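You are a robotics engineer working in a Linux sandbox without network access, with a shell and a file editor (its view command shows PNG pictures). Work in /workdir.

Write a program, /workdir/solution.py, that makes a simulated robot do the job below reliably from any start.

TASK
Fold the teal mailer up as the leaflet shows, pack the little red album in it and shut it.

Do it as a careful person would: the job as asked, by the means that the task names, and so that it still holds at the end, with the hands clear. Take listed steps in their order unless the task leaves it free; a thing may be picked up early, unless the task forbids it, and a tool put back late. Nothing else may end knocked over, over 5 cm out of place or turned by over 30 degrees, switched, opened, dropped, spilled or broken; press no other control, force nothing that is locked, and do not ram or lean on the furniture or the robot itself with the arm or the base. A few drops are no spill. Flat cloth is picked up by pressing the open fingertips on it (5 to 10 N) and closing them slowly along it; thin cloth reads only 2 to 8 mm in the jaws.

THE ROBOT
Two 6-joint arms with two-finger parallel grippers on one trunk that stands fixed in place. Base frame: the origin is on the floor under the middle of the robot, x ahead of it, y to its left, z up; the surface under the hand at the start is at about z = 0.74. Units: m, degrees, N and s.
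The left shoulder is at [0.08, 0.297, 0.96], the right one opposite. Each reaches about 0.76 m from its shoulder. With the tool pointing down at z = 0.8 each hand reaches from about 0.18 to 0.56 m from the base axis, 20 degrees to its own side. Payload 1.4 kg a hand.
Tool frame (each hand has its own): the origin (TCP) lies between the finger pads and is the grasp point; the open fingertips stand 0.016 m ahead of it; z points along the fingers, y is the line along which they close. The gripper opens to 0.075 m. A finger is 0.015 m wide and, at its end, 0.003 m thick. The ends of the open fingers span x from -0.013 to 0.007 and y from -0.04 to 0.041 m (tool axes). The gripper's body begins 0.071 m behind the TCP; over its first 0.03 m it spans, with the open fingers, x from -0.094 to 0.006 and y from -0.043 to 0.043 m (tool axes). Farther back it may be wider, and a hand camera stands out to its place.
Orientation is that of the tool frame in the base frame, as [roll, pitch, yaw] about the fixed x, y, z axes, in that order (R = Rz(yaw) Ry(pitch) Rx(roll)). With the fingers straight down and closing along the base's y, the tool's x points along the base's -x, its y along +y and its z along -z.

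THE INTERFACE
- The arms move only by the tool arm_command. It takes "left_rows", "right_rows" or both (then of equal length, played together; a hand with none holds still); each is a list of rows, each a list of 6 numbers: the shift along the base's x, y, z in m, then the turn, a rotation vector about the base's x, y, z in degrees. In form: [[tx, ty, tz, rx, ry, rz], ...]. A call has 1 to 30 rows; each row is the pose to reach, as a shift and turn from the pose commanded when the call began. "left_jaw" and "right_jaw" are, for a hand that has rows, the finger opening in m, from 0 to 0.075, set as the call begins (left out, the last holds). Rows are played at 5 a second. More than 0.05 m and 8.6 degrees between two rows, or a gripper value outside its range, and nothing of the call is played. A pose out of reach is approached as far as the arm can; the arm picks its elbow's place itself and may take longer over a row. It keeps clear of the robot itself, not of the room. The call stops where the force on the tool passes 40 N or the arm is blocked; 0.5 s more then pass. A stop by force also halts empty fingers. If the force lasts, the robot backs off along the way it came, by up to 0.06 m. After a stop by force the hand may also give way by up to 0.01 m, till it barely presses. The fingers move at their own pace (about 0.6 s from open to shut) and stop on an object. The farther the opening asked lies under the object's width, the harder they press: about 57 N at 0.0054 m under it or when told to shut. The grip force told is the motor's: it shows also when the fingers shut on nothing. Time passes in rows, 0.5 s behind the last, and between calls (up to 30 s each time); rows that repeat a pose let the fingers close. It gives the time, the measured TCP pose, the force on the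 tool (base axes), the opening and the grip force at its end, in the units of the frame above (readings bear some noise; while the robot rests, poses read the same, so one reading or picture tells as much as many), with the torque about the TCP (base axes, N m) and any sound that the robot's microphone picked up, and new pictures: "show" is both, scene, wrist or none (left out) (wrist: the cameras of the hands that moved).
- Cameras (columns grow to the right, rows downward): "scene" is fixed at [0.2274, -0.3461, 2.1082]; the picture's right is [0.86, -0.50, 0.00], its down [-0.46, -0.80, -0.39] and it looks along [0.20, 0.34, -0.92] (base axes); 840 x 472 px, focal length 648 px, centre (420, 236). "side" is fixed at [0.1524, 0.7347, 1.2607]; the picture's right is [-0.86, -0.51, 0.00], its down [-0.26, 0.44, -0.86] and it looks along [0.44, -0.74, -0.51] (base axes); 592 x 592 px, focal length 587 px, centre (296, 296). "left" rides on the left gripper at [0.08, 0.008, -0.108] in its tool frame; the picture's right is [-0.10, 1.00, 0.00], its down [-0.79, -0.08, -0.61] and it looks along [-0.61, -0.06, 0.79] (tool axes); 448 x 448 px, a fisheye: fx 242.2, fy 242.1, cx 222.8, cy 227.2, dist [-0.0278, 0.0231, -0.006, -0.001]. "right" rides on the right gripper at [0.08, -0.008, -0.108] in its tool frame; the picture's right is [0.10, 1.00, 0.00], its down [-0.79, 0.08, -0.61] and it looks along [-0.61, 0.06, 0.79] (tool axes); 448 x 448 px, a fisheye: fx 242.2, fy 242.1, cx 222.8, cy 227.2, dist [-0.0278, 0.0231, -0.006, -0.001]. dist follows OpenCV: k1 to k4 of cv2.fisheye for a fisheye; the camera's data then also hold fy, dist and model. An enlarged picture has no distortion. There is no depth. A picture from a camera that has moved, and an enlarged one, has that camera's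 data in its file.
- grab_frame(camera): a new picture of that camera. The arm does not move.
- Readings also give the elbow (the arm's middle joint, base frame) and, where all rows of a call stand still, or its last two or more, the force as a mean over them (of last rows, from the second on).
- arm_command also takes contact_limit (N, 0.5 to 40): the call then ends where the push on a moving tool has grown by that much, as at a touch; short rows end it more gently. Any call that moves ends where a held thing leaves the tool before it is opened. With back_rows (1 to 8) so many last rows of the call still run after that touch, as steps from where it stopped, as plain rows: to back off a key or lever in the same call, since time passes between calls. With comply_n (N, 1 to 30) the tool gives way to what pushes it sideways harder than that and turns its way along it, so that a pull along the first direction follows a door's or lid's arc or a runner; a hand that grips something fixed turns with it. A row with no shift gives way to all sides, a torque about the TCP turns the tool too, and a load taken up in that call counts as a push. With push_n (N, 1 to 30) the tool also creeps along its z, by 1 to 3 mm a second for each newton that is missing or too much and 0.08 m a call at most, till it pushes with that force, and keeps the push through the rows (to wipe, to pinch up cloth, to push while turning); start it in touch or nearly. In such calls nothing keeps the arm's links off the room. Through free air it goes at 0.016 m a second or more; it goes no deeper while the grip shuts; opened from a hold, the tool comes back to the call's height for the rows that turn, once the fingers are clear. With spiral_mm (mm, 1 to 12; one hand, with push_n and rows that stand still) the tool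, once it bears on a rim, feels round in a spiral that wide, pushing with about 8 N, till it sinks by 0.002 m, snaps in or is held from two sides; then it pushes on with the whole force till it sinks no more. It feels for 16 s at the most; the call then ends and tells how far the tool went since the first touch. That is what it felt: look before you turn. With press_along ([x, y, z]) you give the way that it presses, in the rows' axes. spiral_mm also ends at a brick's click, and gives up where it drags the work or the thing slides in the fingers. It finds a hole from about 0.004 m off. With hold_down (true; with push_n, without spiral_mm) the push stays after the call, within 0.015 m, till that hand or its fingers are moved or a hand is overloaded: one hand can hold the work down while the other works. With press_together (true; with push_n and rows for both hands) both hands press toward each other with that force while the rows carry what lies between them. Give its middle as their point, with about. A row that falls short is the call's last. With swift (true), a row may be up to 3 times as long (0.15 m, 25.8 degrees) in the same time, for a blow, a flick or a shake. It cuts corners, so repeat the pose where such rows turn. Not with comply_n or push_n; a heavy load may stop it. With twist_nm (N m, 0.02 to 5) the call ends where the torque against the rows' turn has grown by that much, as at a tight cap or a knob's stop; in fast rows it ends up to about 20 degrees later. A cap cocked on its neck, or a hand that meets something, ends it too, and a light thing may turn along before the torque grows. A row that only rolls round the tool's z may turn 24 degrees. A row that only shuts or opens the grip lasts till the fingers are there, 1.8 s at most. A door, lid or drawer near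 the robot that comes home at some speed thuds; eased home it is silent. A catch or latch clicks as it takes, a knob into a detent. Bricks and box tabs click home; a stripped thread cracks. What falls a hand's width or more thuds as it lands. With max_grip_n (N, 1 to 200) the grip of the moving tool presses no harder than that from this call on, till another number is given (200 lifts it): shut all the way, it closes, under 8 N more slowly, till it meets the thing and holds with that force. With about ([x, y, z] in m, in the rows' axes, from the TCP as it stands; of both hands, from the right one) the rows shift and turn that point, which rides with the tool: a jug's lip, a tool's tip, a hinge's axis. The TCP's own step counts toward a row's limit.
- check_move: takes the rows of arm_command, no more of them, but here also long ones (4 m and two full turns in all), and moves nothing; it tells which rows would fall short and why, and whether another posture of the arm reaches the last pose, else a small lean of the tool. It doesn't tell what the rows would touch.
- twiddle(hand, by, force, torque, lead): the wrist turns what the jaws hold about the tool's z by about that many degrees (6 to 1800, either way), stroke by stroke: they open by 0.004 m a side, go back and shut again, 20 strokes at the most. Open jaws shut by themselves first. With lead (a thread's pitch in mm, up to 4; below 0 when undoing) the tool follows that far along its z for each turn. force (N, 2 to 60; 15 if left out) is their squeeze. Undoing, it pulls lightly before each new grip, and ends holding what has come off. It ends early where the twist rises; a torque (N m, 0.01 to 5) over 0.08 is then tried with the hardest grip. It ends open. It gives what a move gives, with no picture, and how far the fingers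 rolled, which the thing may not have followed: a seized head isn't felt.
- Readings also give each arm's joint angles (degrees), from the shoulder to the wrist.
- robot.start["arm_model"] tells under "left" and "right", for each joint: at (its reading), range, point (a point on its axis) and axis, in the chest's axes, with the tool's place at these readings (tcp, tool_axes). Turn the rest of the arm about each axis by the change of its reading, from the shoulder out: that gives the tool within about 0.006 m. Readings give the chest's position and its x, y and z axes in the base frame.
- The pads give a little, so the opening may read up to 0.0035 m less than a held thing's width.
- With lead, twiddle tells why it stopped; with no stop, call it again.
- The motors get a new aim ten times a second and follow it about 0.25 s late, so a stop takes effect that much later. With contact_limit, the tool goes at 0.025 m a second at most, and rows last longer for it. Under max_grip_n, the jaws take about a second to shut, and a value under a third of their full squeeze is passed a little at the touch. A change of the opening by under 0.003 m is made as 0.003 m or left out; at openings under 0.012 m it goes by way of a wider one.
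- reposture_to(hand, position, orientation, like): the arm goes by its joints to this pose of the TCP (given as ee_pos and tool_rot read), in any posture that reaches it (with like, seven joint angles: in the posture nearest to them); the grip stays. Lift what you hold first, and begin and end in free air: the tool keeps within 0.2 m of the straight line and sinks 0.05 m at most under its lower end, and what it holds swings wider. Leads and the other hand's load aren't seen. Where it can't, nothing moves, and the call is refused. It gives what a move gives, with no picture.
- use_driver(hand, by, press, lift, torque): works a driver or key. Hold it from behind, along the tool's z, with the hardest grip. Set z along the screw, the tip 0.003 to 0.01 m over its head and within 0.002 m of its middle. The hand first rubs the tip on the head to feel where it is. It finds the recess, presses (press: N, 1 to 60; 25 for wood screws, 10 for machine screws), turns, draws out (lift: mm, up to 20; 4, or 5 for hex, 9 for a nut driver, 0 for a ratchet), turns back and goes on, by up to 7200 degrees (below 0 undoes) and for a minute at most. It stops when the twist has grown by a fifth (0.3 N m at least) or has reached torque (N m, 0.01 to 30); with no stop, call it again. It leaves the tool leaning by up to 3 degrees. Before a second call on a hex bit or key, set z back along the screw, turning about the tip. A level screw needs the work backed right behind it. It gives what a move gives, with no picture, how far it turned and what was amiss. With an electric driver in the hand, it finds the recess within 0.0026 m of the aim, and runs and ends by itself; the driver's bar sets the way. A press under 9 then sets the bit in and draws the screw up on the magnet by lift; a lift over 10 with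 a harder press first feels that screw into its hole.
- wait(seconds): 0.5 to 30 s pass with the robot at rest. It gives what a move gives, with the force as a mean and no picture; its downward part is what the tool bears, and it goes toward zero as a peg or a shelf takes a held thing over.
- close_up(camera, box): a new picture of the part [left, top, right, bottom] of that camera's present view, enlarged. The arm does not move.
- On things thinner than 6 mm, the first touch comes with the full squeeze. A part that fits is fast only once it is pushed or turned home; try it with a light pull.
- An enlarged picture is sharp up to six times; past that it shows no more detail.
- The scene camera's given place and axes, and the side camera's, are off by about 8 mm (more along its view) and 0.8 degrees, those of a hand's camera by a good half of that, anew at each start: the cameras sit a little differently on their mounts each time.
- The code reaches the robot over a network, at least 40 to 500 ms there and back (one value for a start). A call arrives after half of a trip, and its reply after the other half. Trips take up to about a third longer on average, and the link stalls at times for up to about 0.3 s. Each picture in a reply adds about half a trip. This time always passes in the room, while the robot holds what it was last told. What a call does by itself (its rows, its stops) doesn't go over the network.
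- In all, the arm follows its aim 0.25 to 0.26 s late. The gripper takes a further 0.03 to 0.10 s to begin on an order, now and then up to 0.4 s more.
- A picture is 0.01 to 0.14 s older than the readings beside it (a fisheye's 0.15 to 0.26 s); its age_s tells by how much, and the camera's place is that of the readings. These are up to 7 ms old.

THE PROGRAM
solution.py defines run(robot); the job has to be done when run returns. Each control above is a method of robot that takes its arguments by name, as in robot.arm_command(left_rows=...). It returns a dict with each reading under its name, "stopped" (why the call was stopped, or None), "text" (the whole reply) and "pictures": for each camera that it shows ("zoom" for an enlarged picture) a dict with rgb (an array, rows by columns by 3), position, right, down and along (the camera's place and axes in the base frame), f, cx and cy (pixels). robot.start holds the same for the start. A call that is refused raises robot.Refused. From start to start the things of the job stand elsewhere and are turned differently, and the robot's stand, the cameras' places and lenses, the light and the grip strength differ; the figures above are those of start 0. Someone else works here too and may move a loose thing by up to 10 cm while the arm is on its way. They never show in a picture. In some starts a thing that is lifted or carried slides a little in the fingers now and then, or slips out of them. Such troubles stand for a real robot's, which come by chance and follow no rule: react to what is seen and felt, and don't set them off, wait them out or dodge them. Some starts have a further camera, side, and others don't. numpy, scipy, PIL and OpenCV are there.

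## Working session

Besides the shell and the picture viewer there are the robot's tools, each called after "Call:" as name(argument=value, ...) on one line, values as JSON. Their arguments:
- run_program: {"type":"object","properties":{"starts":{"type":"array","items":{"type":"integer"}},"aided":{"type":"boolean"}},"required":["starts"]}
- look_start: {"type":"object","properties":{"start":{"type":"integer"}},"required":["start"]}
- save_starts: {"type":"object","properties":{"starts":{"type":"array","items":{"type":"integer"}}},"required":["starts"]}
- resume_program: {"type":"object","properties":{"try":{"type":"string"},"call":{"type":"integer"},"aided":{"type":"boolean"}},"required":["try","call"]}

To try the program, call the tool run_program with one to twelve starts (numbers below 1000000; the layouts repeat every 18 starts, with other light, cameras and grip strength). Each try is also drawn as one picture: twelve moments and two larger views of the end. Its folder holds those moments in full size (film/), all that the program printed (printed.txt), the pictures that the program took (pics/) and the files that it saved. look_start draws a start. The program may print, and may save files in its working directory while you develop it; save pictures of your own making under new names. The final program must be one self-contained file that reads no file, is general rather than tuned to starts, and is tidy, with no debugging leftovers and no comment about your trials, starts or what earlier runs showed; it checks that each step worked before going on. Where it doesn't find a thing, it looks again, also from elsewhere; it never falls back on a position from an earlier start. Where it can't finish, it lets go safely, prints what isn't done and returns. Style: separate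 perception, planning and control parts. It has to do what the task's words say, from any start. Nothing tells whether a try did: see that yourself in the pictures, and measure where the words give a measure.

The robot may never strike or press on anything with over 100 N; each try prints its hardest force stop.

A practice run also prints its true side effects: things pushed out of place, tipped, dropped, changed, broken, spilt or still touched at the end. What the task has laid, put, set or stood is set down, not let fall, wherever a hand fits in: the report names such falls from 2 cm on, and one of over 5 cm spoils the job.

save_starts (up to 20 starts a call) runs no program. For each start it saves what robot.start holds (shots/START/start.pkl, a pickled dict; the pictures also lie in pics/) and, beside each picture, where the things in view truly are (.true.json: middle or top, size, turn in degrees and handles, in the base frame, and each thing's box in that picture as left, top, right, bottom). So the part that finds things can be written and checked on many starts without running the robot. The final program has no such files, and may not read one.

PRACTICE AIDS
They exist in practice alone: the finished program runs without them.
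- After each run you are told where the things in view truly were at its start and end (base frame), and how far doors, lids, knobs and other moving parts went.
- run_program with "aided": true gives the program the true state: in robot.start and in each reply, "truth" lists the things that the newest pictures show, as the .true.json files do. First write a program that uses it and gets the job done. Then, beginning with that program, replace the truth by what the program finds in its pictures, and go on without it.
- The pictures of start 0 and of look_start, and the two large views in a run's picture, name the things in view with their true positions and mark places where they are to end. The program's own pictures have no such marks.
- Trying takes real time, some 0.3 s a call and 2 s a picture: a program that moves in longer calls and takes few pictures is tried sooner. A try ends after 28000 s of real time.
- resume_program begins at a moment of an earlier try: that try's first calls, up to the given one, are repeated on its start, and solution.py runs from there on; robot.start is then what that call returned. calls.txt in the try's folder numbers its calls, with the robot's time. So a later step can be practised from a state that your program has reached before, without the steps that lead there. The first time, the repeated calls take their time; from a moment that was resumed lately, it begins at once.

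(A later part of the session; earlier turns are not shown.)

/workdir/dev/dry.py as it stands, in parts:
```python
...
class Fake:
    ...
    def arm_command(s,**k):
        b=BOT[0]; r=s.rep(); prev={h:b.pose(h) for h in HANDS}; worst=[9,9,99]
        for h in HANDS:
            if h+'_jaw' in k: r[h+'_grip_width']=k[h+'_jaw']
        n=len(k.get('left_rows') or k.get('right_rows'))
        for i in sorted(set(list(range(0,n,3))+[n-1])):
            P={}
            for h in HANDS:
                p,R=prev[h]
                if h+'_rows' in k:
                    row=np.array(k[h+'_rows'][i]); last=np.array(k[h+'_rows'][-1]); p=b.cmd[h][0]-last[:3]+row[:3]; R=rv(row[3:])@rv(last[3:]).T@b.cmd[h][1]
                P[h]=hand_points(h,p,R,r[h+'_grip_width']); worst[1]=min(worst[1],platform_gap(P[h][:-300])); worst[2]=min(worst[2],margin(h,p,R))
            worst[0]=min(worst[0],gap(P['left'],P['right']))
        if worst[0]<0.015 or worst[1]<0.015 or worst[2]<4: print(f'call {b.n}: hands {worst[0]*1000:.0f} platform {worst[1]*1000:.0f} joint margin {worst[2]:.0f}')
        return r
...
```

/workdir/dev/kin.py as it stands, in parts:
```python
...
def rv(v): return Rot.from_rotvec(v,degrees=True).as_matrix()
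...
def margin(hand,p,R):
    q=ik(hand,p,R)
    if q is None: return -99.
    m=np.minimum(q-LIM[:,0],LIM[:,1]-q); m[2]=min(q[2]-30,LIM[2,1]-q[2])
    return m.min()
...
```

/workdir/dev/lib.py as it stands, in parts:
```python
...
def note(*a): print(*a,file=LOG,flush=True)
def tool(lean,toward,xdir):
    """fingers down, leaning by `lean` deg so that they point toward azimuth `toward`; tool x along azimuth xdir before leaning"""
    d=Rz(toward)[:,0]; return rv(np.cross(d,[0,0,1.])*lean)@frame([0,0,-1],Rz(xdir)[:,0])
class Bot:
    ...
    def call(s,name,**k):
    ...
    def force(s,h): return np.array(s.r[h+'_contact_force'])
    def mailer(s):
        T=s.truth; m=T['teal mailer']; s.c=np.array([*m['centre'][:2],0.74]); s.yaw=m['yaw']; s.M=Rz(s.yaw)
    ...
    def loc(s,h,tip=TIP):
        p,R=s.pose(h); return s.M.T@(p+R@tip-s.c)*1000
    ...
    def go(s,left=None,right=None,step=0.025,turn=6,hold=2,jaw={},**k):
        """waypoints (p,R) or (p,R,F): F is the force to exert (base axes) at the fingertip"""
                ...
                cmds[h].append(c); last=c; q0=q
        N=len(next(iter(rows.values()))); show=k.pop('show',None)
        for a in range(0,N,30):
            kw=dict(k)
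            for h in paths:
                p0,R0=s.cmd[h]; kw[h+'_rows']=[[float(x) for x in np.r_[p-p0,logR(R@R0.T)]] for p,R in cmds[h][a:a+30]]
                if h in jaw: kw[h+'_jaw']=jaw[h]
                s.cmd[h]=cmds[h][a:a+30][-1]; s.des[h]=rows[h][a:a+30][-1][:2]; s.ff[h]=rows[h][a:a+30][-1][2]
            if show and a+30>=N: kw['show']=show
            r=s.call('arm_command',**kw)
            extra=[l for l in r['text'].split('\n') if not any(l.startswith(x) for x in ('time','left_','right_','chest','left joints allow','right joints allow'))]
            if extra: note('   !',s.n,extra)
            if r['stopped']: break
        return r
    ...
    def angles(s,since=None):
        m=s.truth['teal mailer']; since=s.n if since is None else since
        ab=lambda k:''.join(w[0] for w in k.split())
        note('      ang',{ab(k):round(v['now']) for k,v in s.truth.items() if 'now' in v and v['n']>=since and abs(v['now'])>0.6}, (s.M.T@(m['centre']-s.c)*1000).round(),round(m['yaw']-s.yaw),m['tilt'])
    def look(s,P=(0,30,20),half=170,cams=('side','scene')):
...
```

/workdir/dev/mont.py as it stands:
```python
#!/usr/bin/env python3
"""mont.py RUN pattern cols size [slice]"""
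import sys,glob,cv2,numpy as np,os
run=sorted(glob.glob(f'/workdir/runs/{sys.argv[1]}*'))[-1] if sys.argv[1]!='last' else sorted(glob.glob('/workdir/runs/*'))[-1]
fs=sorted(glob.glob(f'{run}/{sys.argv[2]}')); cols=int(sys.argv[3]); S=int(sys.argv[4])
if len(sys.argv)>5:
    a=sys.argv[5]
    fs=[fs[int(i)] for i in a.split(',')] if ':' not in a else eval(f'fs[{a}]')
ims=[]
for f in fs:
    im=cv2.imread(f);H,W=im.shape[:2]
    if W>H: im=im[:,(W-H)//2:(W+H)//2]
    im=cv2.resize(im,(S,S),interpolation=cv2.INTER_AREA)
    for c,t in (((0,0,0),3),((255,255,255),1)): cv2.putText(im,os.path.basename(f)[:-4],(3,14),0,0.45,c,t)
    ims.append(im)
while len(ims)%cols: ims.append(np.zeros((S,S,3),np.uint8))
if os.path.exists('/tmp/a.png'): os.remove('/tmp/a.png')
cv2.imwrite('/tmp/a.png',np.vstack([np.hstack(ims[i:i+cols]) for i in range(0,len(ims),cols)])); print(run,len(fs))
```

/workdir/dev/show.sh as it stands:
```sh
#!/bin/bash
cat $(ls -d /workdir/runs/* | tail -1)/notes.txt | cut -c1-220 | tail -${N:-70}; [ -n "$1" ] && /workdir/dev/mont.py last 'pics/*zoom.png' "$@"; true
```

View /tmp/a.png

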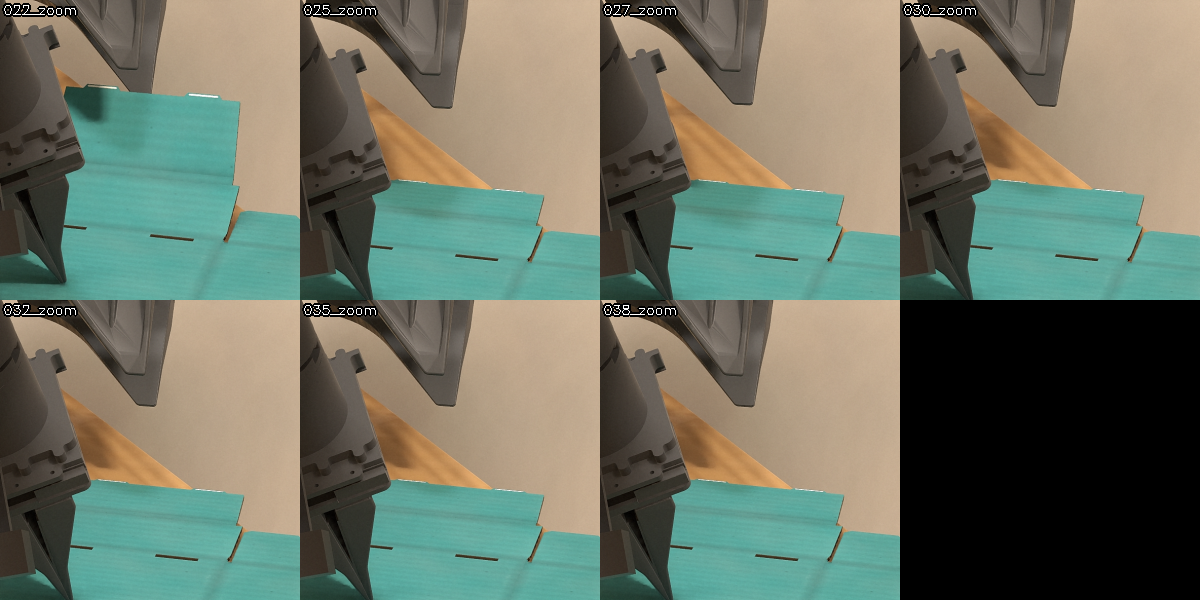

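```bash
cd /workdir; python3 - <<'EOF'
import re
s=open('dev/dry.py').read()
s=s.replace("worst=[9,9,99]","worst=[9,9,99,9]").replace("worst[2]=min(worst[2],margin(h,p,R))","worst[2]=min(worst[2],margin(h,p,R)); L=(P[h]-p)@R; worst[3]=min(worst[3],P[h][L[:,2]<-0.015][:,2].min()-0.74)")
s=s.replace("or worst[2]<4:","or worst[2]<4 or worst[3]<0.006:").replace("joint margin {worst[2]:.0f}'","joint margin {worst[2]:.0f} table {worst[3]*1000:.0f}'")
open('dev/dry.py','w').write(s)
EOF
cat > solution.py <<'EOF'
import sys; sys.path.insert(0,'/workdir/dev')
from lib import *
def run(robot):
    b=Bot(robot); b.mailer()
    RL=tool(35,-20,180+20)
    W=0.055
    A=np.array([0.005,W/2+0.0015,0.016]); B=np.array([0.0,-W/2,0.016])
    ori=lambda lam,sig,rho:tool(lam,180,180)@rv([sig,0,0])@rv([0,0,rho])
    P=lambda x,z,o,F=(0,0,0),tip=A,y=12:b.P(x,y,z,ori(*o),tip,F)
    say=lambda t:note(f'[{b.n}]',t,b.loc('right',A).round(1),b.loc('right',B).round(1),(b.M.T@b.force('right')).round(1))
    look=lambda:b.look((190,0,30),60,('side',))
    o=(-2,6,-12)
    print((ori(*o)@(B-A)*1000).round(),(ori(35,-25,-8)@(B-A)*1000).round())
    b.go(left=b.P(0,20,60,RL),right=P(214,50,o),jaw=dict(left=0,right=W))
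    b.go(left=b.P(0,20,4,RL),right=P(214,-3,o),step=0.01); say('down')
    b.go(left=b.P(0,20,4,RL,F=(1,0,-20))); b.say('hold','left')
    for x,f in ((206,2),(202,4),(202,5)):
        b.go(right=P(x,-3,o,(-f,0,-1)),step=0.004); say('load')
    look()
    x,_,z=b.loc('right',A)
    b.go(right=P(x-1,15,(5,6,-12),(-4,0,0)),step=0.006); say('lift'); look()
    b.go(right=P(x-5,32,(20,0,-12),(-4,0,0)),step=0.006); say('lift'); look()
    b.go(right=P(x-5,32,(33,-25,-8),(-4,0,0)),step=0.006); say('tilt'); look()
EOF
dev/dry.py 12
```

```text
[ 16. -54.   6.] [ -3. -50. -26.]
call 3: hands 91 platform 209 joint margin 41 table -39
call 12: hands 9000 platform 191 joint margin 41 table -5
dry ok 13 calls
```

```bash
cd /workdir; python3 - <<'EOF'
s=open('dev/dry.py').read()
s=s.replace("row=np.array(k[h+'_rows'][i]); last=np.array(k[h+'_rows'][-1]); p=b.cmd[h][0]-last[:3]+row[:3]; R=rv(row[3:])@rv(last[3:]).T@b.cmd[h][1]","p,R=b.plan[h][i][:2]")
open('dev/dry.py','w').write(s)
s=open('dev/lib.py').read()
s=s.replace("if show and a+30>=N","s.plan={h:rows[h][a:a+30] for h in paths}\n            if show and a+30>=N")
open('dev/lib.py','w').write(s)
EOF
dev/dry.py 12
```

```text
[ 16. -54.   6.] [ -3. -50. -26.]
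call 12: hands 9000 platform 197 joint margin 41 table 5
dry ok 13 calls
```

```bash
cd /workdir; sed -i 's/P(x-5,32,(20,0,-12)/P(x-6,36,(20,0,-12)/; s/P(x-5,32,(33,-25,-8)/P(x-6,36,(36,-25,-3)/' solution.py; dev/dry.py 12
```

```text
[ 16. -54.   6.] [ -3. -50. -26.]
call 12: hands 9000 platform 193 joint margin 36 table 3
dry ok 13 calls
```

Call:
run_program(starts=[12], aided=true)

```text
start 12: the program ran to its end; ended at 20 s after 13 calls; force stops 0; side effects: swap box is still touched; picture: runs/017_start12/film.png
truly, at the start (base frame, m): teal mailer middle [0.403, -0.002, 0.741], turned -78.0 degrees; little red album middle [0.63, -0.173, 0.751], turned -137.0 degrees; teal mailer inside top [0.407, -0.001, 0.743], turned -78.0 degrees; teal mailer left front ear middle [0.298, 0.094, 0.741], turned to -0.0 degrees (shut 90.0, open 0.0); teal mailer left wall top middle [0.373, 0.145, 0.741], turned to 0.0 degrees (shut 90.0, open 0.0); teal mailer left outer wall middle [0.379, 0.115, 0.741], turned to -0.0 degrees (shut 90.0, open 0.0); teal mailer left inner wall middle [0.367, 0.173, 0.741], turned to 0.0 degrees (shut 90.0, open 0.0); teal mailer right front ear middle [0.344, -0.133, 0.741], turned to -0.0 degrees (shut 90.0, open 0.0); teal mailer front wall middle [0.32, -0.019, 0.741], turned to 0.0 degrees (shut 90.0, open 0.0); teal mailer left back ear middle [0.463, 0.128, 0.741], turned to 0.0 degrees (shut 90.0, open 0.0); teal mailer right outer wall middle [0.428, -0.12, 0.741], turned to -0.0 degrees (shut 90.0, open 0.0); teal mailer right wall top middle [0.434, -0.149, 0.741], turned to 0.0 degrees (shut 90.0, open 0.0); teal mailer right inner wall middle [0.439, -0.178, 0.741], turned to 0.0 degrees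 (shut 90.0, open 0.0); teal mailer back wall middle [0.487, 0.015, 0.741], turned to -0.0 degrees (shut 90.0, open 0.0); teal mailer right back ear middle [0.509, -0.099, 0.741], turned to 0.0 degrees (shut 90.0, open 0.0); teal mailer left lid wing middle [0.55, 0.131, 0.741], turned to 0.0 degrees (shut 90.0, open 0.0)
truly, at the end (base frame, m): teal mailer middle [0.403, -0.002, 0.741], turned -78.0 degrees; little red album middle [0.63, -0.173, 0.751], turned -137.0 degrees; teal mailer inside top [0.407, -0.001, 0.743], turned -78.0 degrees; teal mailer right inner wall middle [0.439, -0.178, 0.742], turned to 0.9 degrees (shut 90.0, open 0.0); teal mailer right wall top middle [0.434, -0.149, 0.742], turned to 0.7 degrees (shut 90.0, open 0.0); teal mailer back wall middle [0.487, 0.015, 0.741], turned to 0.0 degrees (shut 90.0, open 0.0); teal mailer right outer wall middle [0.428, -0.12, 0.741], turned to 0.0 degrees (shut 90.0, open 0.0); teal mailer right front ear middle [0.344, -0.133, 0.742], turned to 0.0 degrees (shut 90.0, open 0.0); teal mailer front wall middle [0.32, -0.019, 0.741], turned to 0.0 degrees (shut 90.0, open 0.0); teal mailer left outer wall middle [0.379, 0.115, 0.741], turned to 0.0 degrees (shut 90.0, open 0.0); teal mailer left back ear middle [0.463, 0.128, 0.741], turned to 0.0 degrees (shut 90.0, open 0.0); teal mailer left wall top middle [0.373, 0.145, 0.742], turned to -0.0 degrees (shut 90.0, open 0.0); teal mailer right back ear middle [0.509, -0.099, 0.742], turned to 0.0 degrees (shut 90.0, open 0.0); teal mailer left front ear middle [0.298, 0.094, 0.742], turned to 0.0 degrees (shut 90.0, open 0.0); teal mailer lid middle [0.569, 0.032, 0.742], turned to -0.0 degrees (shut 90.0, open 0.0); teal mailer left inner wall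 middle [0.367, 0.173, 0.742], turned to -0.0 degrees (shut 90.0, open 0.0)
truly, parts that move: teal mailer left front ear turns from 90 (shut) to 0 (open) degrees: -0 at the start, -0 to -0 on the way, 0 at the end; teal mailer left wall top turns from 90 (shut) to 0 (open) degrees: 0 at the start, 0 to 0 on the way, -0 at the end; teal mailer left outer wall turns from 90 (shut) to 0 (open) degrees: -0 at the start, -0 to -0 on the way, 0 at the end; teal mailer left inner wall turns from 90 (shut) to 0 (open) degrees: 0 at the start, 0 to 0 on the way, -0 at the end; teal mailer right front ear turns from 90 (shut) to 0 (open) degrees: -0 at the start, -0 to -0 on the way, 0 at the end; teal mailer front wall turns from 90 (shut) to 0 (open) degrees: 0 at the start, 0 to 0 on the way, 0 at the end; teal mailer left back ear turns from 90 (shut) to 0 (open) degrees: 0 at the start, 0 to 0 on the way, 0 at the end; teal mailer right outer wall turns from 90 (shut) to 0 (open) degrees: -0 at the start, -0 to 3.6 on the way, 0 at the end
[ 16. -54.   6.] [ -3. -50. -26.]
```

```bash
cd /workdir; dev/show.sh 4 300
```

```text
[2] down [212.8   8.   -1.8] [229.3 -45.8   5. ] [ 0.5 -0.2  4.5]
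[3] hold l tip=[-2.9 15.2  4.9] err=[-2.6 -4.7  1.1] F=[-0.1 -0.7 20.7] w=0.0 
[4] load [206.4  10.7  -0.3] [222.7 -43.3   5.7] [3.2 3.1 1.8]
[5] load [202.  11.   0.] [217.7 -43.1   6. ] [5.6 0.8 1.8]
[6] load [202.   10.1  -0.6] [217.9 -44.    5.6] [ 5.1 -1.3  1.1]
      ang {} [0. 0. 1.] 0 0
[8] lift [202.1   9.9  11.5] [218.6 -44.2  16.3] [ 3.2  0.2 -0.8]
      ang {'row': 4, 'rwt': 2, 'riw': 2} [0. 0. 1.] 0 0
[10] lift [177.9   3.9  37.3] [193.7 -50.3  32.4] [ 1.   1.8 -0.9]
      ang {'rwt': 1, 'riw': 1} [0. 0. 1.] 0 0
[12] tilt [178.7  -0.8  33.7] [171.9 -52.7  12. ] [ 0.7 -0.   0.4]
      ang {'rwt': 1, 'riw': 1} [0. 0. 1.] 0 0
/workdir/runs/017_start12 4
```

View /tmp/a.png

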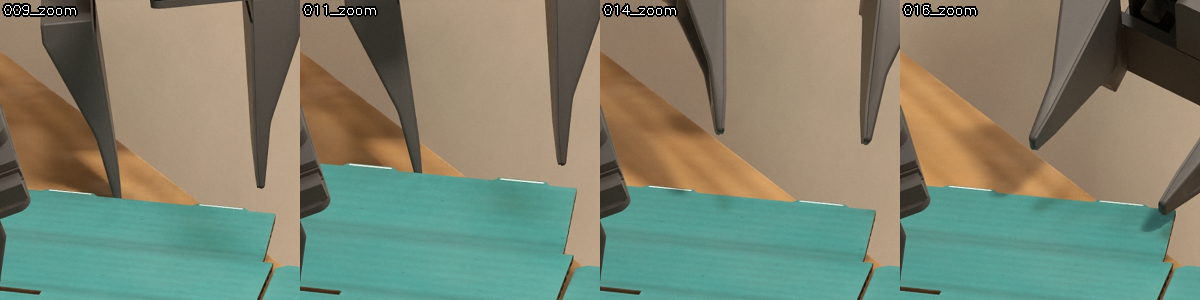

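```bash
cd /workdir; sed -i "s/{ab(k):round(v\['now'\]) for/{ab(k):round(v['now'],1) for/" dev/lib.py; cat > solution.py <<'EOF'
import sys; sys.path.insert(0,'/workdir/dev')
from lib import *
def run(robot):
    b=Bot(robot,('015_start12',18)); b.mailer(); b.c=np.array([0.403,-0.002,0.74])
    tip=np.array([-0.002,-0.025,0.016])
    P=lambda x,z,F=(0,0,0),lean=15:b.P(x,10,z,tool(lean,180,-90),tip,F)
    def A(th,r,lean,Fr=0,Ft=0):
        t=np.radians(th); er=np.array([np.cos(t),0,np.sin(t)]); et=np.array([-np.sin(t),0,np.cos(t)])
        p=np.array([93.2,10,1.5])+er*r
        return P(p[0],p[2],-Fr*er+Ft*et,lean)
    say=lambda t:note(f'[{b.n}]',t,b.loc('right',tip).round(1),(b.M.T@b.force('right')).round(1))
    look=lambda:b.look((170,0,20),60,('side',))
    b.go(right=[A(25,104,28,4,0),A(15,105,25,3,0)],step=0.006); say('lower'); look()
    b.go(right=[A(8,106,25,1,0)],step=0.004); say('lower'); look()
    b.go(right=[A(5,118,25)],step=0.004); say('off'); look()
    b.call('wait',seconds=5); look()
    b.go(right=[P(212,10,lean=55),P(212,-3,lean=55)]); say('down')
    b.go(right=[P(185,-2,lean=55,F=(-2,0,0))],step=0.004); say('scoop'); look()
    b.go(right=[P(180,20,lean=55)],step=0.006); say('scoop'); look()
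EOF
dev/dry.py 12
```

```text
dry ok 31 calls
```

Call:
resume_program(try="015_start12", call=18, aided=true)

```text
start 12: the program ran to its end; ended at 43 s after 13 calls; force stops 0; side effects: swap box is still touched; swap box right inner is still touched; picture: runs/018_start12/film.png
truly, at the start (base frame, m): teal mailer middle [0.403, -0.002, 0.741], turned -78.0 degrees; little red album middle [0.63, -0.173, 0.751], turned -137.0 degrees; teal mailer inside top [0.407, -0.001, 0.743], turned -78.0 degrees; teal mailer left front ear middle [0.298, 0.094, 0.741], turned to -0.0 degrees (shut 90.0, open 0.0); teal mailer left wall top middle [0.373, 0.145, 0.741], turned to 0.0 degrees (shut 90.0, open 0.0); teal mailer left outer wall middle [0.379, 0.115, 0.741], turned to -0.0 degrees (shut 90.0, open 0.0); teal mailer left inner wall middle [0.367, 0.173, 0.741], turned to 0.0 degrees (shut 90.0, open 0.0); teal mailer right front ear middle [0.344, -0.133, 0.741], turned to -0.0 degrees (shut 90.0, open 0.0); teal mailer front wall middle [0.32, -0.019, 0.741], turned to 0.0 degrees (shut 90.0, open 0.0); teal mailer left back ear middle [0.463, 0.128, 0.741], turned to 0.0 degrees (shut 90.0, open 0.0); teal mailer right outer wall middle [0.428, -0.12, 0.741], turned to -0.0 degrees (shut 90.0, open 0.0); teal mailer right wall top middle [0.434, -0.149, 0.741], turned to 0.0 degrees (shut 90.0, open 0.0); teal mailer right inner wall middle [0.439, -0.178, 0.741], turned to 0.0 degrees (shut 90.0, open 0.0); teal mailer back wall middle [0.487, 0.015, 0.741], turned to -0.0 degrees (shut 90.0, open 0.0); teal mailer right back ear middle [0.509, -0.099, 0.741], turned to 0.0 degrees (shut 90.0, open 0.0); teal mailer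 left lid wing middle [0.55, 0.131, 0.741], turned to 0.0 degrees (shut 90.0, open 0.0)
truly, at the end (base frame, m): teal mailer middle [0.403, -0.002, 0.741], turned -78.0 degrees; little red album middle [0.63, -0.173, 0.751], turned -137.0 degrees; teal mailer inside top [0.407, -0.001, 0.743], turned -78.0 degrees; teal mailer right inner wall middle [0.439, -0.177, 0.755], turned to 0.6 degrees (shut 90.0, open 0.0); teal mailer right wall top middle [0.433, -0.148, 0.75], turned to 1.3 degrees (shut 90.0, open 0.0); teal mailer back wall middle [0.487, 0.015, 0.741], turned to 0.0 degrees (shut 90.0, open 0.0); teal mailer right outer wall middle [0.427, -0.119, 0.745], turned to 8.3 degrees (shut 90.0, open 0.0); teal mailer front wall middle [0.32, -0.019, 0.741], turned to 0.0 degrees (shut 90.0, open 0.0); teal mailer right back ear middle [0.509, -0.099, 0.742], turned to 0.0 degrees (shut 90.0, open 0.0); teal mailer left outer wall middle [0.379, 0.115, 0.741], turned to 0.0 degrees (shut 90.0, open 0.0); teal mailer right front ear middle [0.344, -0.133, 0.742], turned to 0.0 degrees (shut 90.0, open 0.0); teal mailer left back ear middle [0.463, 0.128, 0.741], turned to 0.0 degrees (shut 90.0, open 0.0); teal mailer left wall top middle [0.373, 0.145, 0.742], turned to -0.0 degrees (shut 90.0, open 0.0); teal mailer left front ear middle [0.298, 0.094, 0.742], turned to 0.0 degrees (shut 90.0, open 0.0); teal mailer lid middle [0.569, 0.032, 0.741], turned to -0.0 degrees (shut 90.0, open 0.0); teal mailer left inner wall middle [0.367, 0.173, 0.742], turned to -0.0 degrees (shut 90.0, open 0.0)
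truly, parts that move: teal mailer left front ear turns from 90 (shut) to 0 (open) degrees: -0 at the start, -0 to -0 on the way, 0 at the end; teal mailer left wall top turns from 90 (shut) to 0 (open) degrees: 0 at the start, 0 to 0 on the way, -0 at the end; teal mailer left outer wall turns from 90 (shut) to 0 (open) degrees: -0 at the start, -0 to -0 on the way, 0 at the end; teal mailer left inner wall turns from 90 (shut) to 0 (open) degrees: 0 at the start, 0 to 0 on the way, -0 at the end; teal mailer right front ear turns from 90 (shut) to 0 (open) degrees: -0 at the start, -0 to -0 on the way, 0 at the end; teal mailer front wall turns from 90 (shut) to 0 (open) degrees: 0 at the start, 0 to 0 on the way, 0 at the end; teal mailer left back ear turns from 90 (shut) to 0 (open) degrees: 0 at the start, 0 to 0 on the way, 0 at the end; teal mailer right outer wall turns from 90 (shut) to 0 (open) degrees: -0 at the start, -0 to 16.6 on the way, 8.3 at the end
```

```bash
cd /workdir; dev/show.sh 4 300
```

```text
[19] lower [183.2   5.9  26.1] [0.2 0.3 0.7]
      ang {'row': 2.3} [0. 0. 1.] 0 0
[21] lower [191.1   5.8  14.5] [ 0.3 -1.2  0. ]
      ang {'row': 2.3} [0. 0. 1.] 0 0
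[23] off [207.8   9.   12.9] [-1.4 -4.1  1.3]
      ang {'row': 2.3} [0. 0. 1.] 0 0
      ang {'row': 2.3} [0. 0. 1.] 0 0
[27] down [216.6  14.1  -2.3] [-2.4 -4.2  0.7]
[28] scoop [196.3   8.3  -0.8] [8.7 2.8 1.1]
      ang {'row': 2.3} [0. 0. 1.] 0 0
[30] scoop [192.3   4.7  11.2] [ 5.6  1.4 -1.5]
      ang {'row': 8.3, 'rwt': 1.2} [0. 0. 1.] 0 0
/workdir/runs/018_start12 7
```

View /tmp/a.png

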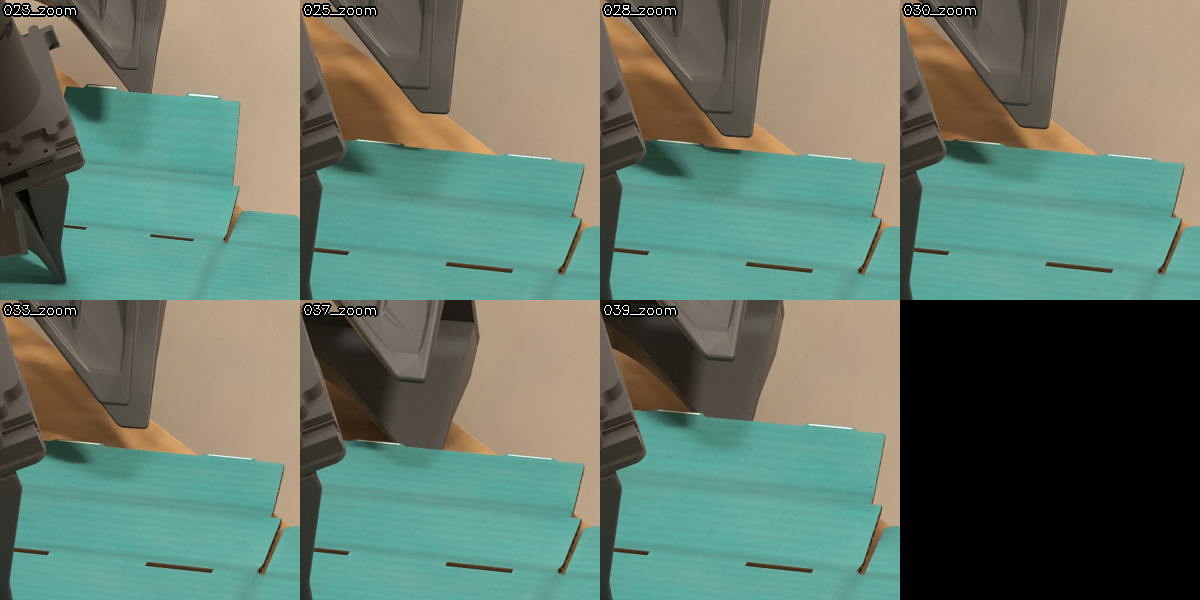

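```bash
cd /workdir; cat > solution.py <<'EOF'
import sys; sys.path.insert(0,'/workdir/dev')
from lib import *
def run(robot):
    b=Bot(robot,('018_start12',31)); b.mailer(); b.c=np.array([0.403,-0.002,0.74])
    tip=np.array([-0.002,-0.025,0.016])
    P=lambda x,z,F=(0,0,0),lean=15:b.P(x,6,z,tool(lean,180,-90),tip,F)
    def A(th,r,lean,Fr=0,Ft=0):
        t=np.radians(th); er=np.array([np.cos(t),0,np.sin(t)]); et=np.array([-np.sin(t),0,np.cos(t)])
        p=np.array([93.2,10,1.5])+er*r
        return P(p[0],p[2],-Fr*er+Ft*et,lean)
    say=lambda t:note(f'[{b.n}]',t,b.loc('right',tip).round(1),(b.M.T@b.force('right')).round(1))
    look=lambda:b.look((130,0,50),90,('side',))
    b.go(right=[P(182,30,lean=62)],step=0.006); say('up')
    b.go(right=[P(170,22,lean=65)],step=0.006); say('in'); look()
    b.go(right=[A(30,80,60),A(45,75,50)],step=0.008); say('45'); look()
    b.go(right=[A(20,130,60)],step=0.01); say('off'); look()
    b.go(right=[P(230,6,lean=60),P(175,10,lean=60),A(30,75,60),A(50,70,50),A(70,65,40)],step=0.01); say('70'); look()
    b.go(right=[A(20,100,60)],step=0.01); say('off'); look()
    for T in (90,110,130):
        b.go(right=[P(150,10,lean=62)],jaw=dict(right=0.0)); tip[1]=0
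        b.go(right=[A(t,42,min(62,150-t)) for t in range(30,T+1,10)],step=0.01); say(T); look()
        b.go(right=[A(t,42,min(62,150-t)) for t in range(T,29,-20)],step=0.01); say('off'); look()
    b.call('wait',seconds=30); look()
EOF
dev/dry.py 12
```

```text
call 54: hands 8 platform 194 joint margin 26 table 17
call 56: hands 8 platform 194 joint margin 27 table 23
dry ok 59 calls
```

Call:
resume_program(try="018_start12", call=31, aided=true)

```text
start 12: the program ran to its end; ended at 118 s after 28 calls; force stops 1, the hardest at 40 N; side effects: swap box is still touched; swap box right inner is still touched; picture: runs/019_start12/film.png
truly, at the start (base frame, m): teal mailer middle [0.403, -0.002, 0.741], turned -78.0 degrees; little red album middle [0.63, -0.173, 0.751], turned -137.0 degrees; teal mailer inside top [0.407, -0.001, 0.743], turned -78.0 degrees; teal mailer left front ear middle [0.298, 0.094, 0.741], turned to -0.0 degrees (shut 90.0, open 0.0); teal mailer left wall top middle [0.373, 0.145, 0.741], turned to 0.0 degrees (shut 90.0, open 0.0); teal mailer left outer wall middle [0.379, 0.115, 0.741], turned to -0.0 degrees (shut 90.0, open 0.0); teal mailer left inner wall middle [0.367, 0.173, 0.741], turned to 0.0 degrees (shut 90.0, open 0.0); teal mailer right front ear middle [0.344, -0.133, 0.741], turned to -0.0 degrees (shut 90.0, open 0.0); teal mailer front wall middle [0.32, -0.019, 0.741], turned to 0.0 degrees (shut 90.0, open 0.0); teal mailer left back ear middle [0.463, 0.128, 0.741], turned to 0.0 degrees (shut 90.0, open 0.0); teal mailer right outer wall middle [0.428, -0.12, 0.741], turned to -0.0 degrees (shut 90.0, open 0.0); teal mailer right wall top middle [0.434, -0.149, 0.741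], turned to 0.0 degrees (shut 90.0, open 0.0); teal mailer right inner wall middle [0.439, -0.178, 0.741], turned to 0.0 degrees (shut 90.0, open 0.0); teal mailer back wall middle [0.487, 0.015, 0.741], turned to -0.0 degrees (shut 90.0, open 0.0); teal mailer right back ear middle [0.509, -0.099, 0.741], turned to 0.0 degrees (shut 90.0, open 0.0); teal mailer left lid wing middle [0.55, 0.131, 0.741], turned to 0.0 degrees (shut 90.0, open 0.0)
truly, at the end (base frame, m): teal mailer middle [0.387, 0.05, 0.742], turned -77.0 degrees; little red album middle [0.63, -0.173, 0.751], turned -137.0 degrees; teal mailer inside top [0.391, 0.051, 0.743], turned -77.0 degrees; teal mailer right inner wall middle [0.428, -0.121, 0.755], turned to 18.5 degrees (shut 90.0, open 0.0); teal mailer right wall top middle [0.422, -0.095, 0.743], turned to 6.3 degrees (shut 90.0, open 0.0); teal mailer back wall middle [0.471, 0.07, 0.742], turned to 0.3 degrees (shut 90.0, open 0.0); teal mailer right outer wall middle [0.415, -0.066, 0.742], turned to 1.2 degrees (shut 90.0, open 0.0); teal mailer right back ear middle [0.496, -0.043, 0.742], turned to 0.1 degrees (shut 90.0, open 0.0); teal mailer front wall middle [0.304, 0.031, 0.742], turned to 0.2 degrees (shut 90.0, open 0.0); teal mailer right front ear middle [0.332, -0.082, 0.742], turned to 0.3 degrees (shut 90.0, open 0.0); teal mailer lid middle [0.552, 0.09, 0.742], turned to -0.0 degrees (shut 90.0, open 0.0); teal mailer left outer wall middle [0.36, 0.167, 0.742], turned to 0.0 degrees (shut 90.0, open 0.0); teal mailer right lid wing middle [0.577, -0.009, 0.742], turned to 0.1 degrees (shut 90.0, open 0.0); teal mailer left back ear middle [0.443, 0.183, 0.742], turned to 0.2 degrees (shut 90.0, open 0.0);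 teal mailer left wall top middle [0.353, 0.196, 0.742], turned to 0.0 degrees (shut 90.0, open 0.0); teal mailer left front ear middle [0.279, 0.144, 0.742], turned to 0.2 degrees (shut 90.0, open 0.0)
truly, parts that move: teal mailer left front ear turns from 90 (shut) to 0 (open) degrees: -0 at the start, -0 to 0.2 on the way, 0.2 at the end; teal mailer left wall top turns from 90 (shut) to 0 (open) degrees: 0 at the start, -0.1 to 0 on the way, 0 at the end; teal mailer left outer wall turns from 90 (shut) to 0 (open) degrees: -0 at the start, -0 to 0.1 on the way, 0 at the end; teal mailer left inner wall turns from 90 (shut) to 0 (open) degrees: 0 at the start, 0 to 0 on the way, -0 at the end; teal mailer right front ear turns from 90 (shut) to 0 (open) degrees: -0 at the start, -0 to 0.3 on the way, 0.3 at the end; teal mailer front wall turns from 90 (shut) to 0 (open) degrees: 0 at the start, 0 to 0.2 on the way, 0.2 at the end; teal mailer left back ear turns from 90 (shut) to 0 (open) degrees: 0 at the start, 0 to 0.3 on the way, 0.2 at the end; teal mailer right outer wall turns from 90 (shut) to 0 (open) degrees: -0 at the start, -0.2 to 61.6 on the way, 1.2 at the end
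```

```bash
cd /workdir; dev/show.sh 5 250
```

```text
[32] up [190.    2.7  24. ] [-0.8 -4.   0.5]
[33] in [176.    6.6  15.9] [-0.6 -5.4  0. ]
      ang {'row': 11.0, 'rwt': 4.9, 'riw': 4.4} [0. 0. 1.] 0 0
[35] 45 [150.6   3.   49.9] [ 2.   3.3 -1.9]
      ang {'row': 37.8, 'rwt': 5.0, 'riw': 4.0} [0. 0. 1.] 0 0
[37] off [218.9   5.3  44.7] [-1.4 -3.2  0.5]
      ang {'row': 15.0, 'rwt': 1.0, 'riw': 1.2} [0. 0. 1.] 0 0
[39] 70 [120.1   5.   58.9] [ 1.5  2.7 -0.7]
      ang {'row': 61.5, 'rwt': 3.3, 'riw': 2.1} [0. 0. 1.] 0 0
[41] off [188.4   6.9  35.6] [-1.8 -2.4  1.2]
      ang {'row': 28.9, 'rwt': 1.4, 'riw': 1.4} [0. 0. 1.] 0 0
   ! 44 ['stops so far: 1, the hardest at 40 N', 'stopped in row 6 (left hand): the force on the tool passed its limit at 40 N (the readings are from after the stop); the commanded pose is now the measured one']
[44] 90 [160.5   9.3  29.3] [-0.3 -3.3  1.6]
      ang {'row': 9.3, 'rwt': 11.4, 'riw': 11.2} [-22.   7.   1.] -2 0
   ! 46 ['stops so far: 1, the hardest at 40 N']
[46] off [127.9   9.8  22.5] [-2.4 -2.7  2. ]
      ang {'row': 7.5, 'rwt': 8.5, 'riw': 8.7} [-59.  -1.   2.] 1 0
   ! 48 ['stops so far: 1, the hardest at 40 N']
   ! 49 ['stops so far: 1, the hardest at 40 N']
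[49] 110 [96.6 15.3 37.4] [5.6 1.4 1.7]
      ang {'row': 2.6, 'rwt': 24.1, 'riw': 23.0} [-76.  -0.   2.] 1 0
   ! 51 ['stops so far: 1, the hardest at 40 N']
[51] off [130.4   7.8  19.1] [-2.6 -2.8  1.6]
      ang {'row': 3.2, 'rwt': 10.7, 'riw': 11.4} [-57.  -4.   2.] 1 0
   ! 53 ['stops so far: 1, the hardest at 40 N']
   ! 54 ['stops so far: 1, the hardest at 40 N']
[54] 130 [79.  16.5 41.6] [ 5.7 -3.3  9. ]
      ang {'rwt': 17.3, 'riw': 51.2, 'bw': 0.8} [-81.  -1.   2.] 1 1
   ! 56 ['stops so far: 1, the hardest at 40 N']
[56] off [132.7   7.2  17.7] [-2.2 -2.9  1.7]
      ang {'row': 1.4, 'rwt': 6.3, 'riw': 18.5} [-55.  -5.   2.] 1 0
      ang {'row': 1.2, 'rwt': 6.3, 'riw': 18.5} [-54.  -5.   2.] 1 0
/workdir/runs/019_start12 13
```

View /tmp/a.png

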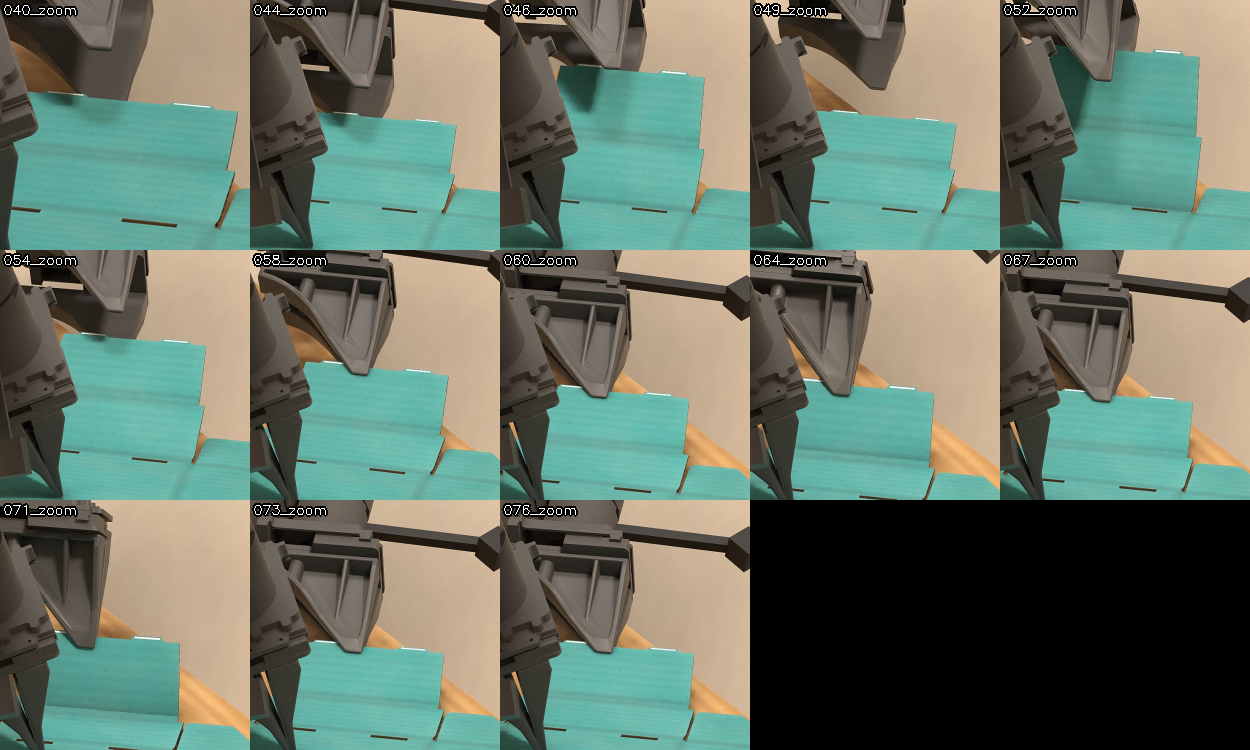

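```bash
cd /workdir; cat > solution.py <<'EOF'
import sys; sys.path.insert(0,'/workdir/dev')
from lib import *
def run(robot):
    b=Bot(robot,('019_start12',42)); b.mailer(); b.c=np.array([0.403,-0.002,0.74])
    tip=np.array([-0.002,-0.025,0.016]); RL=tool(35,-20,180+20)
    P=lambda x,z,F=(0,0,0),lean=15:b.P(x,6,z,tool(lean,180,-90),tip,F)
    def A(th,r,lean,Fr=0,Ft=0):
        t=np.radians(th); er=np.array([np.cos(t),0,np.sin(t)]); et=np.array([-np.sin(t),0,np.cos(t)])
        p=np.array([93.2,10,1.5])+er*r
        return P(p[0],p[2],-Fr*er+Ft*et,lean)
    say=lambda t:note(f'[{b.n}]',t,b.loc('right',tip).round(1),(b.M.T@b.force('right')).round(1))
    look=lambda:b.look((100,0,50),100,('side',))
    b.go(right=P(235,30,lean=60),left=b.P(10,20,4,RL,F=(1,0,-14)))
    b.go(right=P(235,30,lean=60),jaw=dict(right=0.0)); tip[1]=0
    b.go(right=[P(225,10,lean=66),P(150,12,lean=66)])
    def fold(T,t0,wait=0):
        b.go(right=[A(t,45,min(62,150-t)) for t in range(t0,T+1,10)],step=0.01); say(T); look()
        if wait: b.call('wait',seconds=wait); look()
        b.go(right=[A(t,45,min(62,150-t)) for t in range(T,t0-1,-10)],step=0.01); say('off'); look()
    fold(90,20); fold(90,20); fold(90,20,25)
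    b.go(left=[b.P(10,20,25,RL),b.P(-45,20,25,RL),b.P(-45,20,4,RL),b.P(-45,20,4,RL,F=(1,0,-14))])
    fold(120,30); fold(150,40); fold(170,50)
    b.call('wait',seconds=30); look()
EOF
dev/dry.py 12
```

```text
call 43: hands 9000 platform 231 joint margin 1 table 23
call 44: hands 9000 platform 231 joint margin 1 table 23Traceback (most recent call last):
  File "/workdir/dev/dry.py", line 36, in <module>
    import solution; solution.run(Fake()); print('dry ok',BOT[0].n,'calls')
                     ~~~~~~~~~~~~^^^^^^^^
  File "/workdir/solution.py", line 15, in run
    b.go(right=[P(225,10,lean=66),P(150,12,lean=66)])
    ~~~~^^^^^^^^^^^^^^^^^^^^^^^^^^^^^^^^^^^^^^^^^^^^^
  File "/workdir/dev/lib.py", line 68, in go
    if margin(h,p,R)<0: raise RuntimeError(f'reach {h} after call {s.n}: {(s.M.T@(p-s.c)*1000).round()} q={q}')
                        ^^^^^^^^^^^^^^^^^^^^^^^^^^^^^^^^^^^^^^^^^^^^^^^^^^^^^^^^^^^^^^^^^^^^^^^^^^^^^^^^^^^^^^^
RuntimeError: reach right after call 44: [238.   4.  38.] q=[ -8.4262  80.8422  43.1821  90.3849  56.614  -39.3626]
```

Call:
resume_program(try="019_start12", call=42, aided=true)

```text
start 12: the program crashed; ended at 64 s after 2 calls; force stops 0; side effects: swap box is still touched; picture: runs/020_start12/film.png
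truly, at the start (base frame, m): teal mailer middle [0.403, -0.002, 0.741], turned -78.0 degrees; little red album middle [0.63, -0.173, 0.751], turned -137.0 degrees; teal mailer inside top [0.407, -0.001, 0.743], turned -78.0 degrees; teal mailer left front ear middle [0.298, 0.094, 0.741], turned to -0.0 degrees (shut 90.0, open 0.0); teal mailer left wall top middle [0.373, 0.145, 0.741], turned to 0.0 degrees (shut 90.0, open 0.0); teal mailer left outer wall middle [0.379, 0.115, 0.741], turned to -0.0 degrees (shut 90.0, open 0.0); teal mailer left inner wall middle [0.367, 0.173, 0.741], turned to 0.0 degrees (shut 90.0, open 0.0); teal mailer right front ear middle [0.344, -0.133, 0.741], turned to -0.0 degrees (shut 90.0, open 0.0); teal mailer front wall middle [0.32, -0.019, 0.741], turned to 0.0 degrees (shut 90.0, open 0.0); teal mailer left back ear middle [0.463, 0.128, 0.741], turned to 0.0 degrees (shut 90.0, open 0.0); teal mailer right outer wall middle [0.428, -0.12, 0.741], turned to -0.0 degrees (shut 90.0, open 0.0); teal mailer right wall top middle [0.434, -0.149, 0.741], turned to 0.0 degrees (shut 90.0, open 0.0); teal mailer right inner wall middle [0.439, -0.178, 0.741], turned to 0.0 degrees (shut 90.0, open 0.0); teal mailer back wall middle [0.487, 0.015, 0.741], turned to -0.0 degrees (shut 90.0, open 0.0); teal mailer right back ear middle [0.509, -0.099, 0.741], turned to 0.0 degrees (shut 90.0, open 0.0); teal mailer left lid wing middle [0.55, 0.131, 0.741], turned to 0.0 degrees (shut 90.0, open 0.0)
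truly, at the end (base frame, m): teal mailer middle [0.403, -0.002, 0.741], turned -78.0 degrees; little red album middle [0.63, -0.173, 0.751], turned -137.0 degrees; teal mailer inside top [0.407, -0.001, 0.743], turned -78.0 degrees; teal mailer back wall middle [0.487, 0.015, 0.741], turned to 0.0 degrees (shut 90.0, open 0.0); teal mailer right inner wall middle [0.437, -0.167, 0.784], turned to 1.4 degrees (shut 90.0, open 0.0); teal mailer right wall top middle [0.432, -0.142, 0.769], turned to 1.4 degrees (shut 90.0, open 0.0); teal mailer front wall middle [0.32, -0.019, 0.742], turned to 0.0 degrees (shut 90.0, open 0.0); teal mailer left outer wall middle [0.379, 0.115, 0.742], turned to 0.0 degrees (shut 90.0, open 0.0); teal mailer right outer wall middle [0.427, -0.116, 0.754], turned to 28.9 degrees (shut 90.0, open 0.0); teal mailer left back ear middle [0.463, 0.128, 0.742], turned to 0.0 degrees (shut 90.0, open 0.0); teal mailer right back ear middle [0.509, -0.099, 0.742], turned to 0.0 degrees (shut 90.0, open 0.0); teal mailer left wall top middle [0.373, 0.145, 0.742], turned to -0.0 degrees (shut 90.0, open 0.0); teal mailer lid middle [0.569, 0.032, 0.742], turned to -0.0 degrees (shut 90.0, open 0.0); teal mailer left front ear middle [0.298, 0.094, 0.742], turned to 0.0 degrees (shut 90.0, open 0.0); teal mailer right front ear middle [0.344, -0.133, 0.742], turned to 0.0 degrees (shut 90.0, open 0.0); teal mailer left inner wall middle [0.367, 0.173, 0.742], turned to -0.0 degrees (shut 90.0, open 0.0)
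truly, parts that move: teal mailer left front ear turns from 90 (shut) to 0 (open) degrees: -0 at the start, -0 to -0 on the way, 0 at the end; teal mailer left wall top turns from 90 (shut) to 0 (open) degrees: 0 at the start, 0 to 0 on the way, -0 at the end; teal mailer left outer wall turns from 90 (shut) to 0 (open) degrees: -0 at the start, -0 to -0 on the way, 0 at the end; teal mailer left inner wall turns from 90 (shut) to 0 (open) degrees: 0 at the start, 0 to 0 on the way, -0 at the end; teal mailer right front ear turns from 90 (shut) to 0 (open) degrees: -0 at the start, -0 to -0 on the way, 0 at the end; teal mailer front wall turns from 90 (shut) to 0 (open) degrees: 0 at the start, 0 to 0 on the way, 0 at the end; teal mailer left back ear turns from 90 (shut) to 0 (open) degrees: 0 at the start, 0 to 0 on the way, 0 at the end; teal mailer right outer wall turns from 90 (shut) to 0 (open) degrees: -0 at the start, -0 to 61.6 on the way, 28.9 at the end
Traceback (most recent call last):
  File "solution.py", line 15, in run
    b.go(right=[P(225,10,lean=66),P(150,12,lean=66)])
    ~~~~^^^^^^^^^^^^^^^^^^^^^^^^^^^^^^^^^^^^^^^^^^^^^
  File "/workdir/dev/lib.py", line 68, in go
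    if margin(h,p,R)<0: raise RuntimeError(f'reach {h} after call {s.n}: {(s.M.T@(p-s.c)*1000).round()} q={q}')
                        ^^^^^^^^^^^^^^^^^^^^^^^^^^^^^^^^^^^^^^^^^^^^^^^^^^^^^^^^^^^^^^^^^^^^^^^^^^^^^^^^^^^^^^^
RuntimeError: reach right after call 44: [238.   4.  38.] q=[ -8.4262  80.8422  43.1821  90.3849  56.614  -39.3626]
```

```bash
cd /workdir; dev/show.sh 5 250
```

```text
/workdir/runs/020_start12 1
```

View /tmp/a.png

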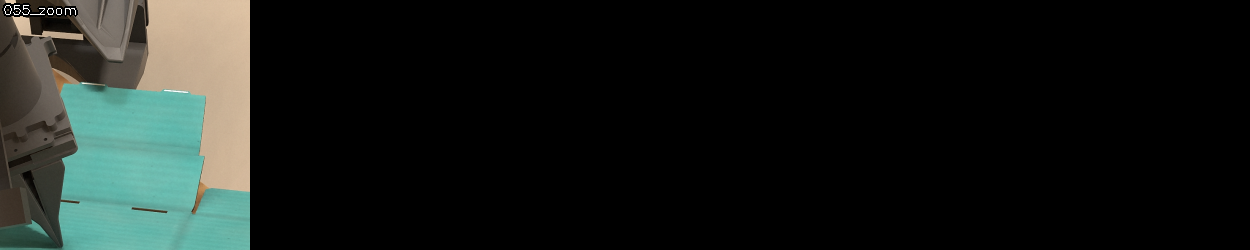

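```bash
cd /workdir; sed -i 's/P(235,30,lean=60)/P(210,22,lean=56)/g; s/\[P(225,10,lean=66),P(150,12,lean=66)\]/[P(190,12,lean=60),P(160,16,lean=62)]/; s/tool(lean,180,-90)/tool(lean,165,-105)/' solution.py; dev/dry.py 12
```

```text
call 69: hands 1 platform 184 joint margin 4 table 23
call 71: hands 1 platform 184 joint margin 4 table 23
dry ok 74 calls
```

```bash
cd /workdir; sed -i 's/P(210,22,lean=56)/P(225,25,lean=52)/g; s/fold(170,50)/fold(165,45)/; s/b.P(-45,20/b.P(-65,20/g' solution.py; dev/dry.py 12
```

```text
call 69: hands 7 platform 184 joint margin 14 table 23
call 71: hands 7 platform 184 joint margin 14 table 23
dry ok 74 calls
```

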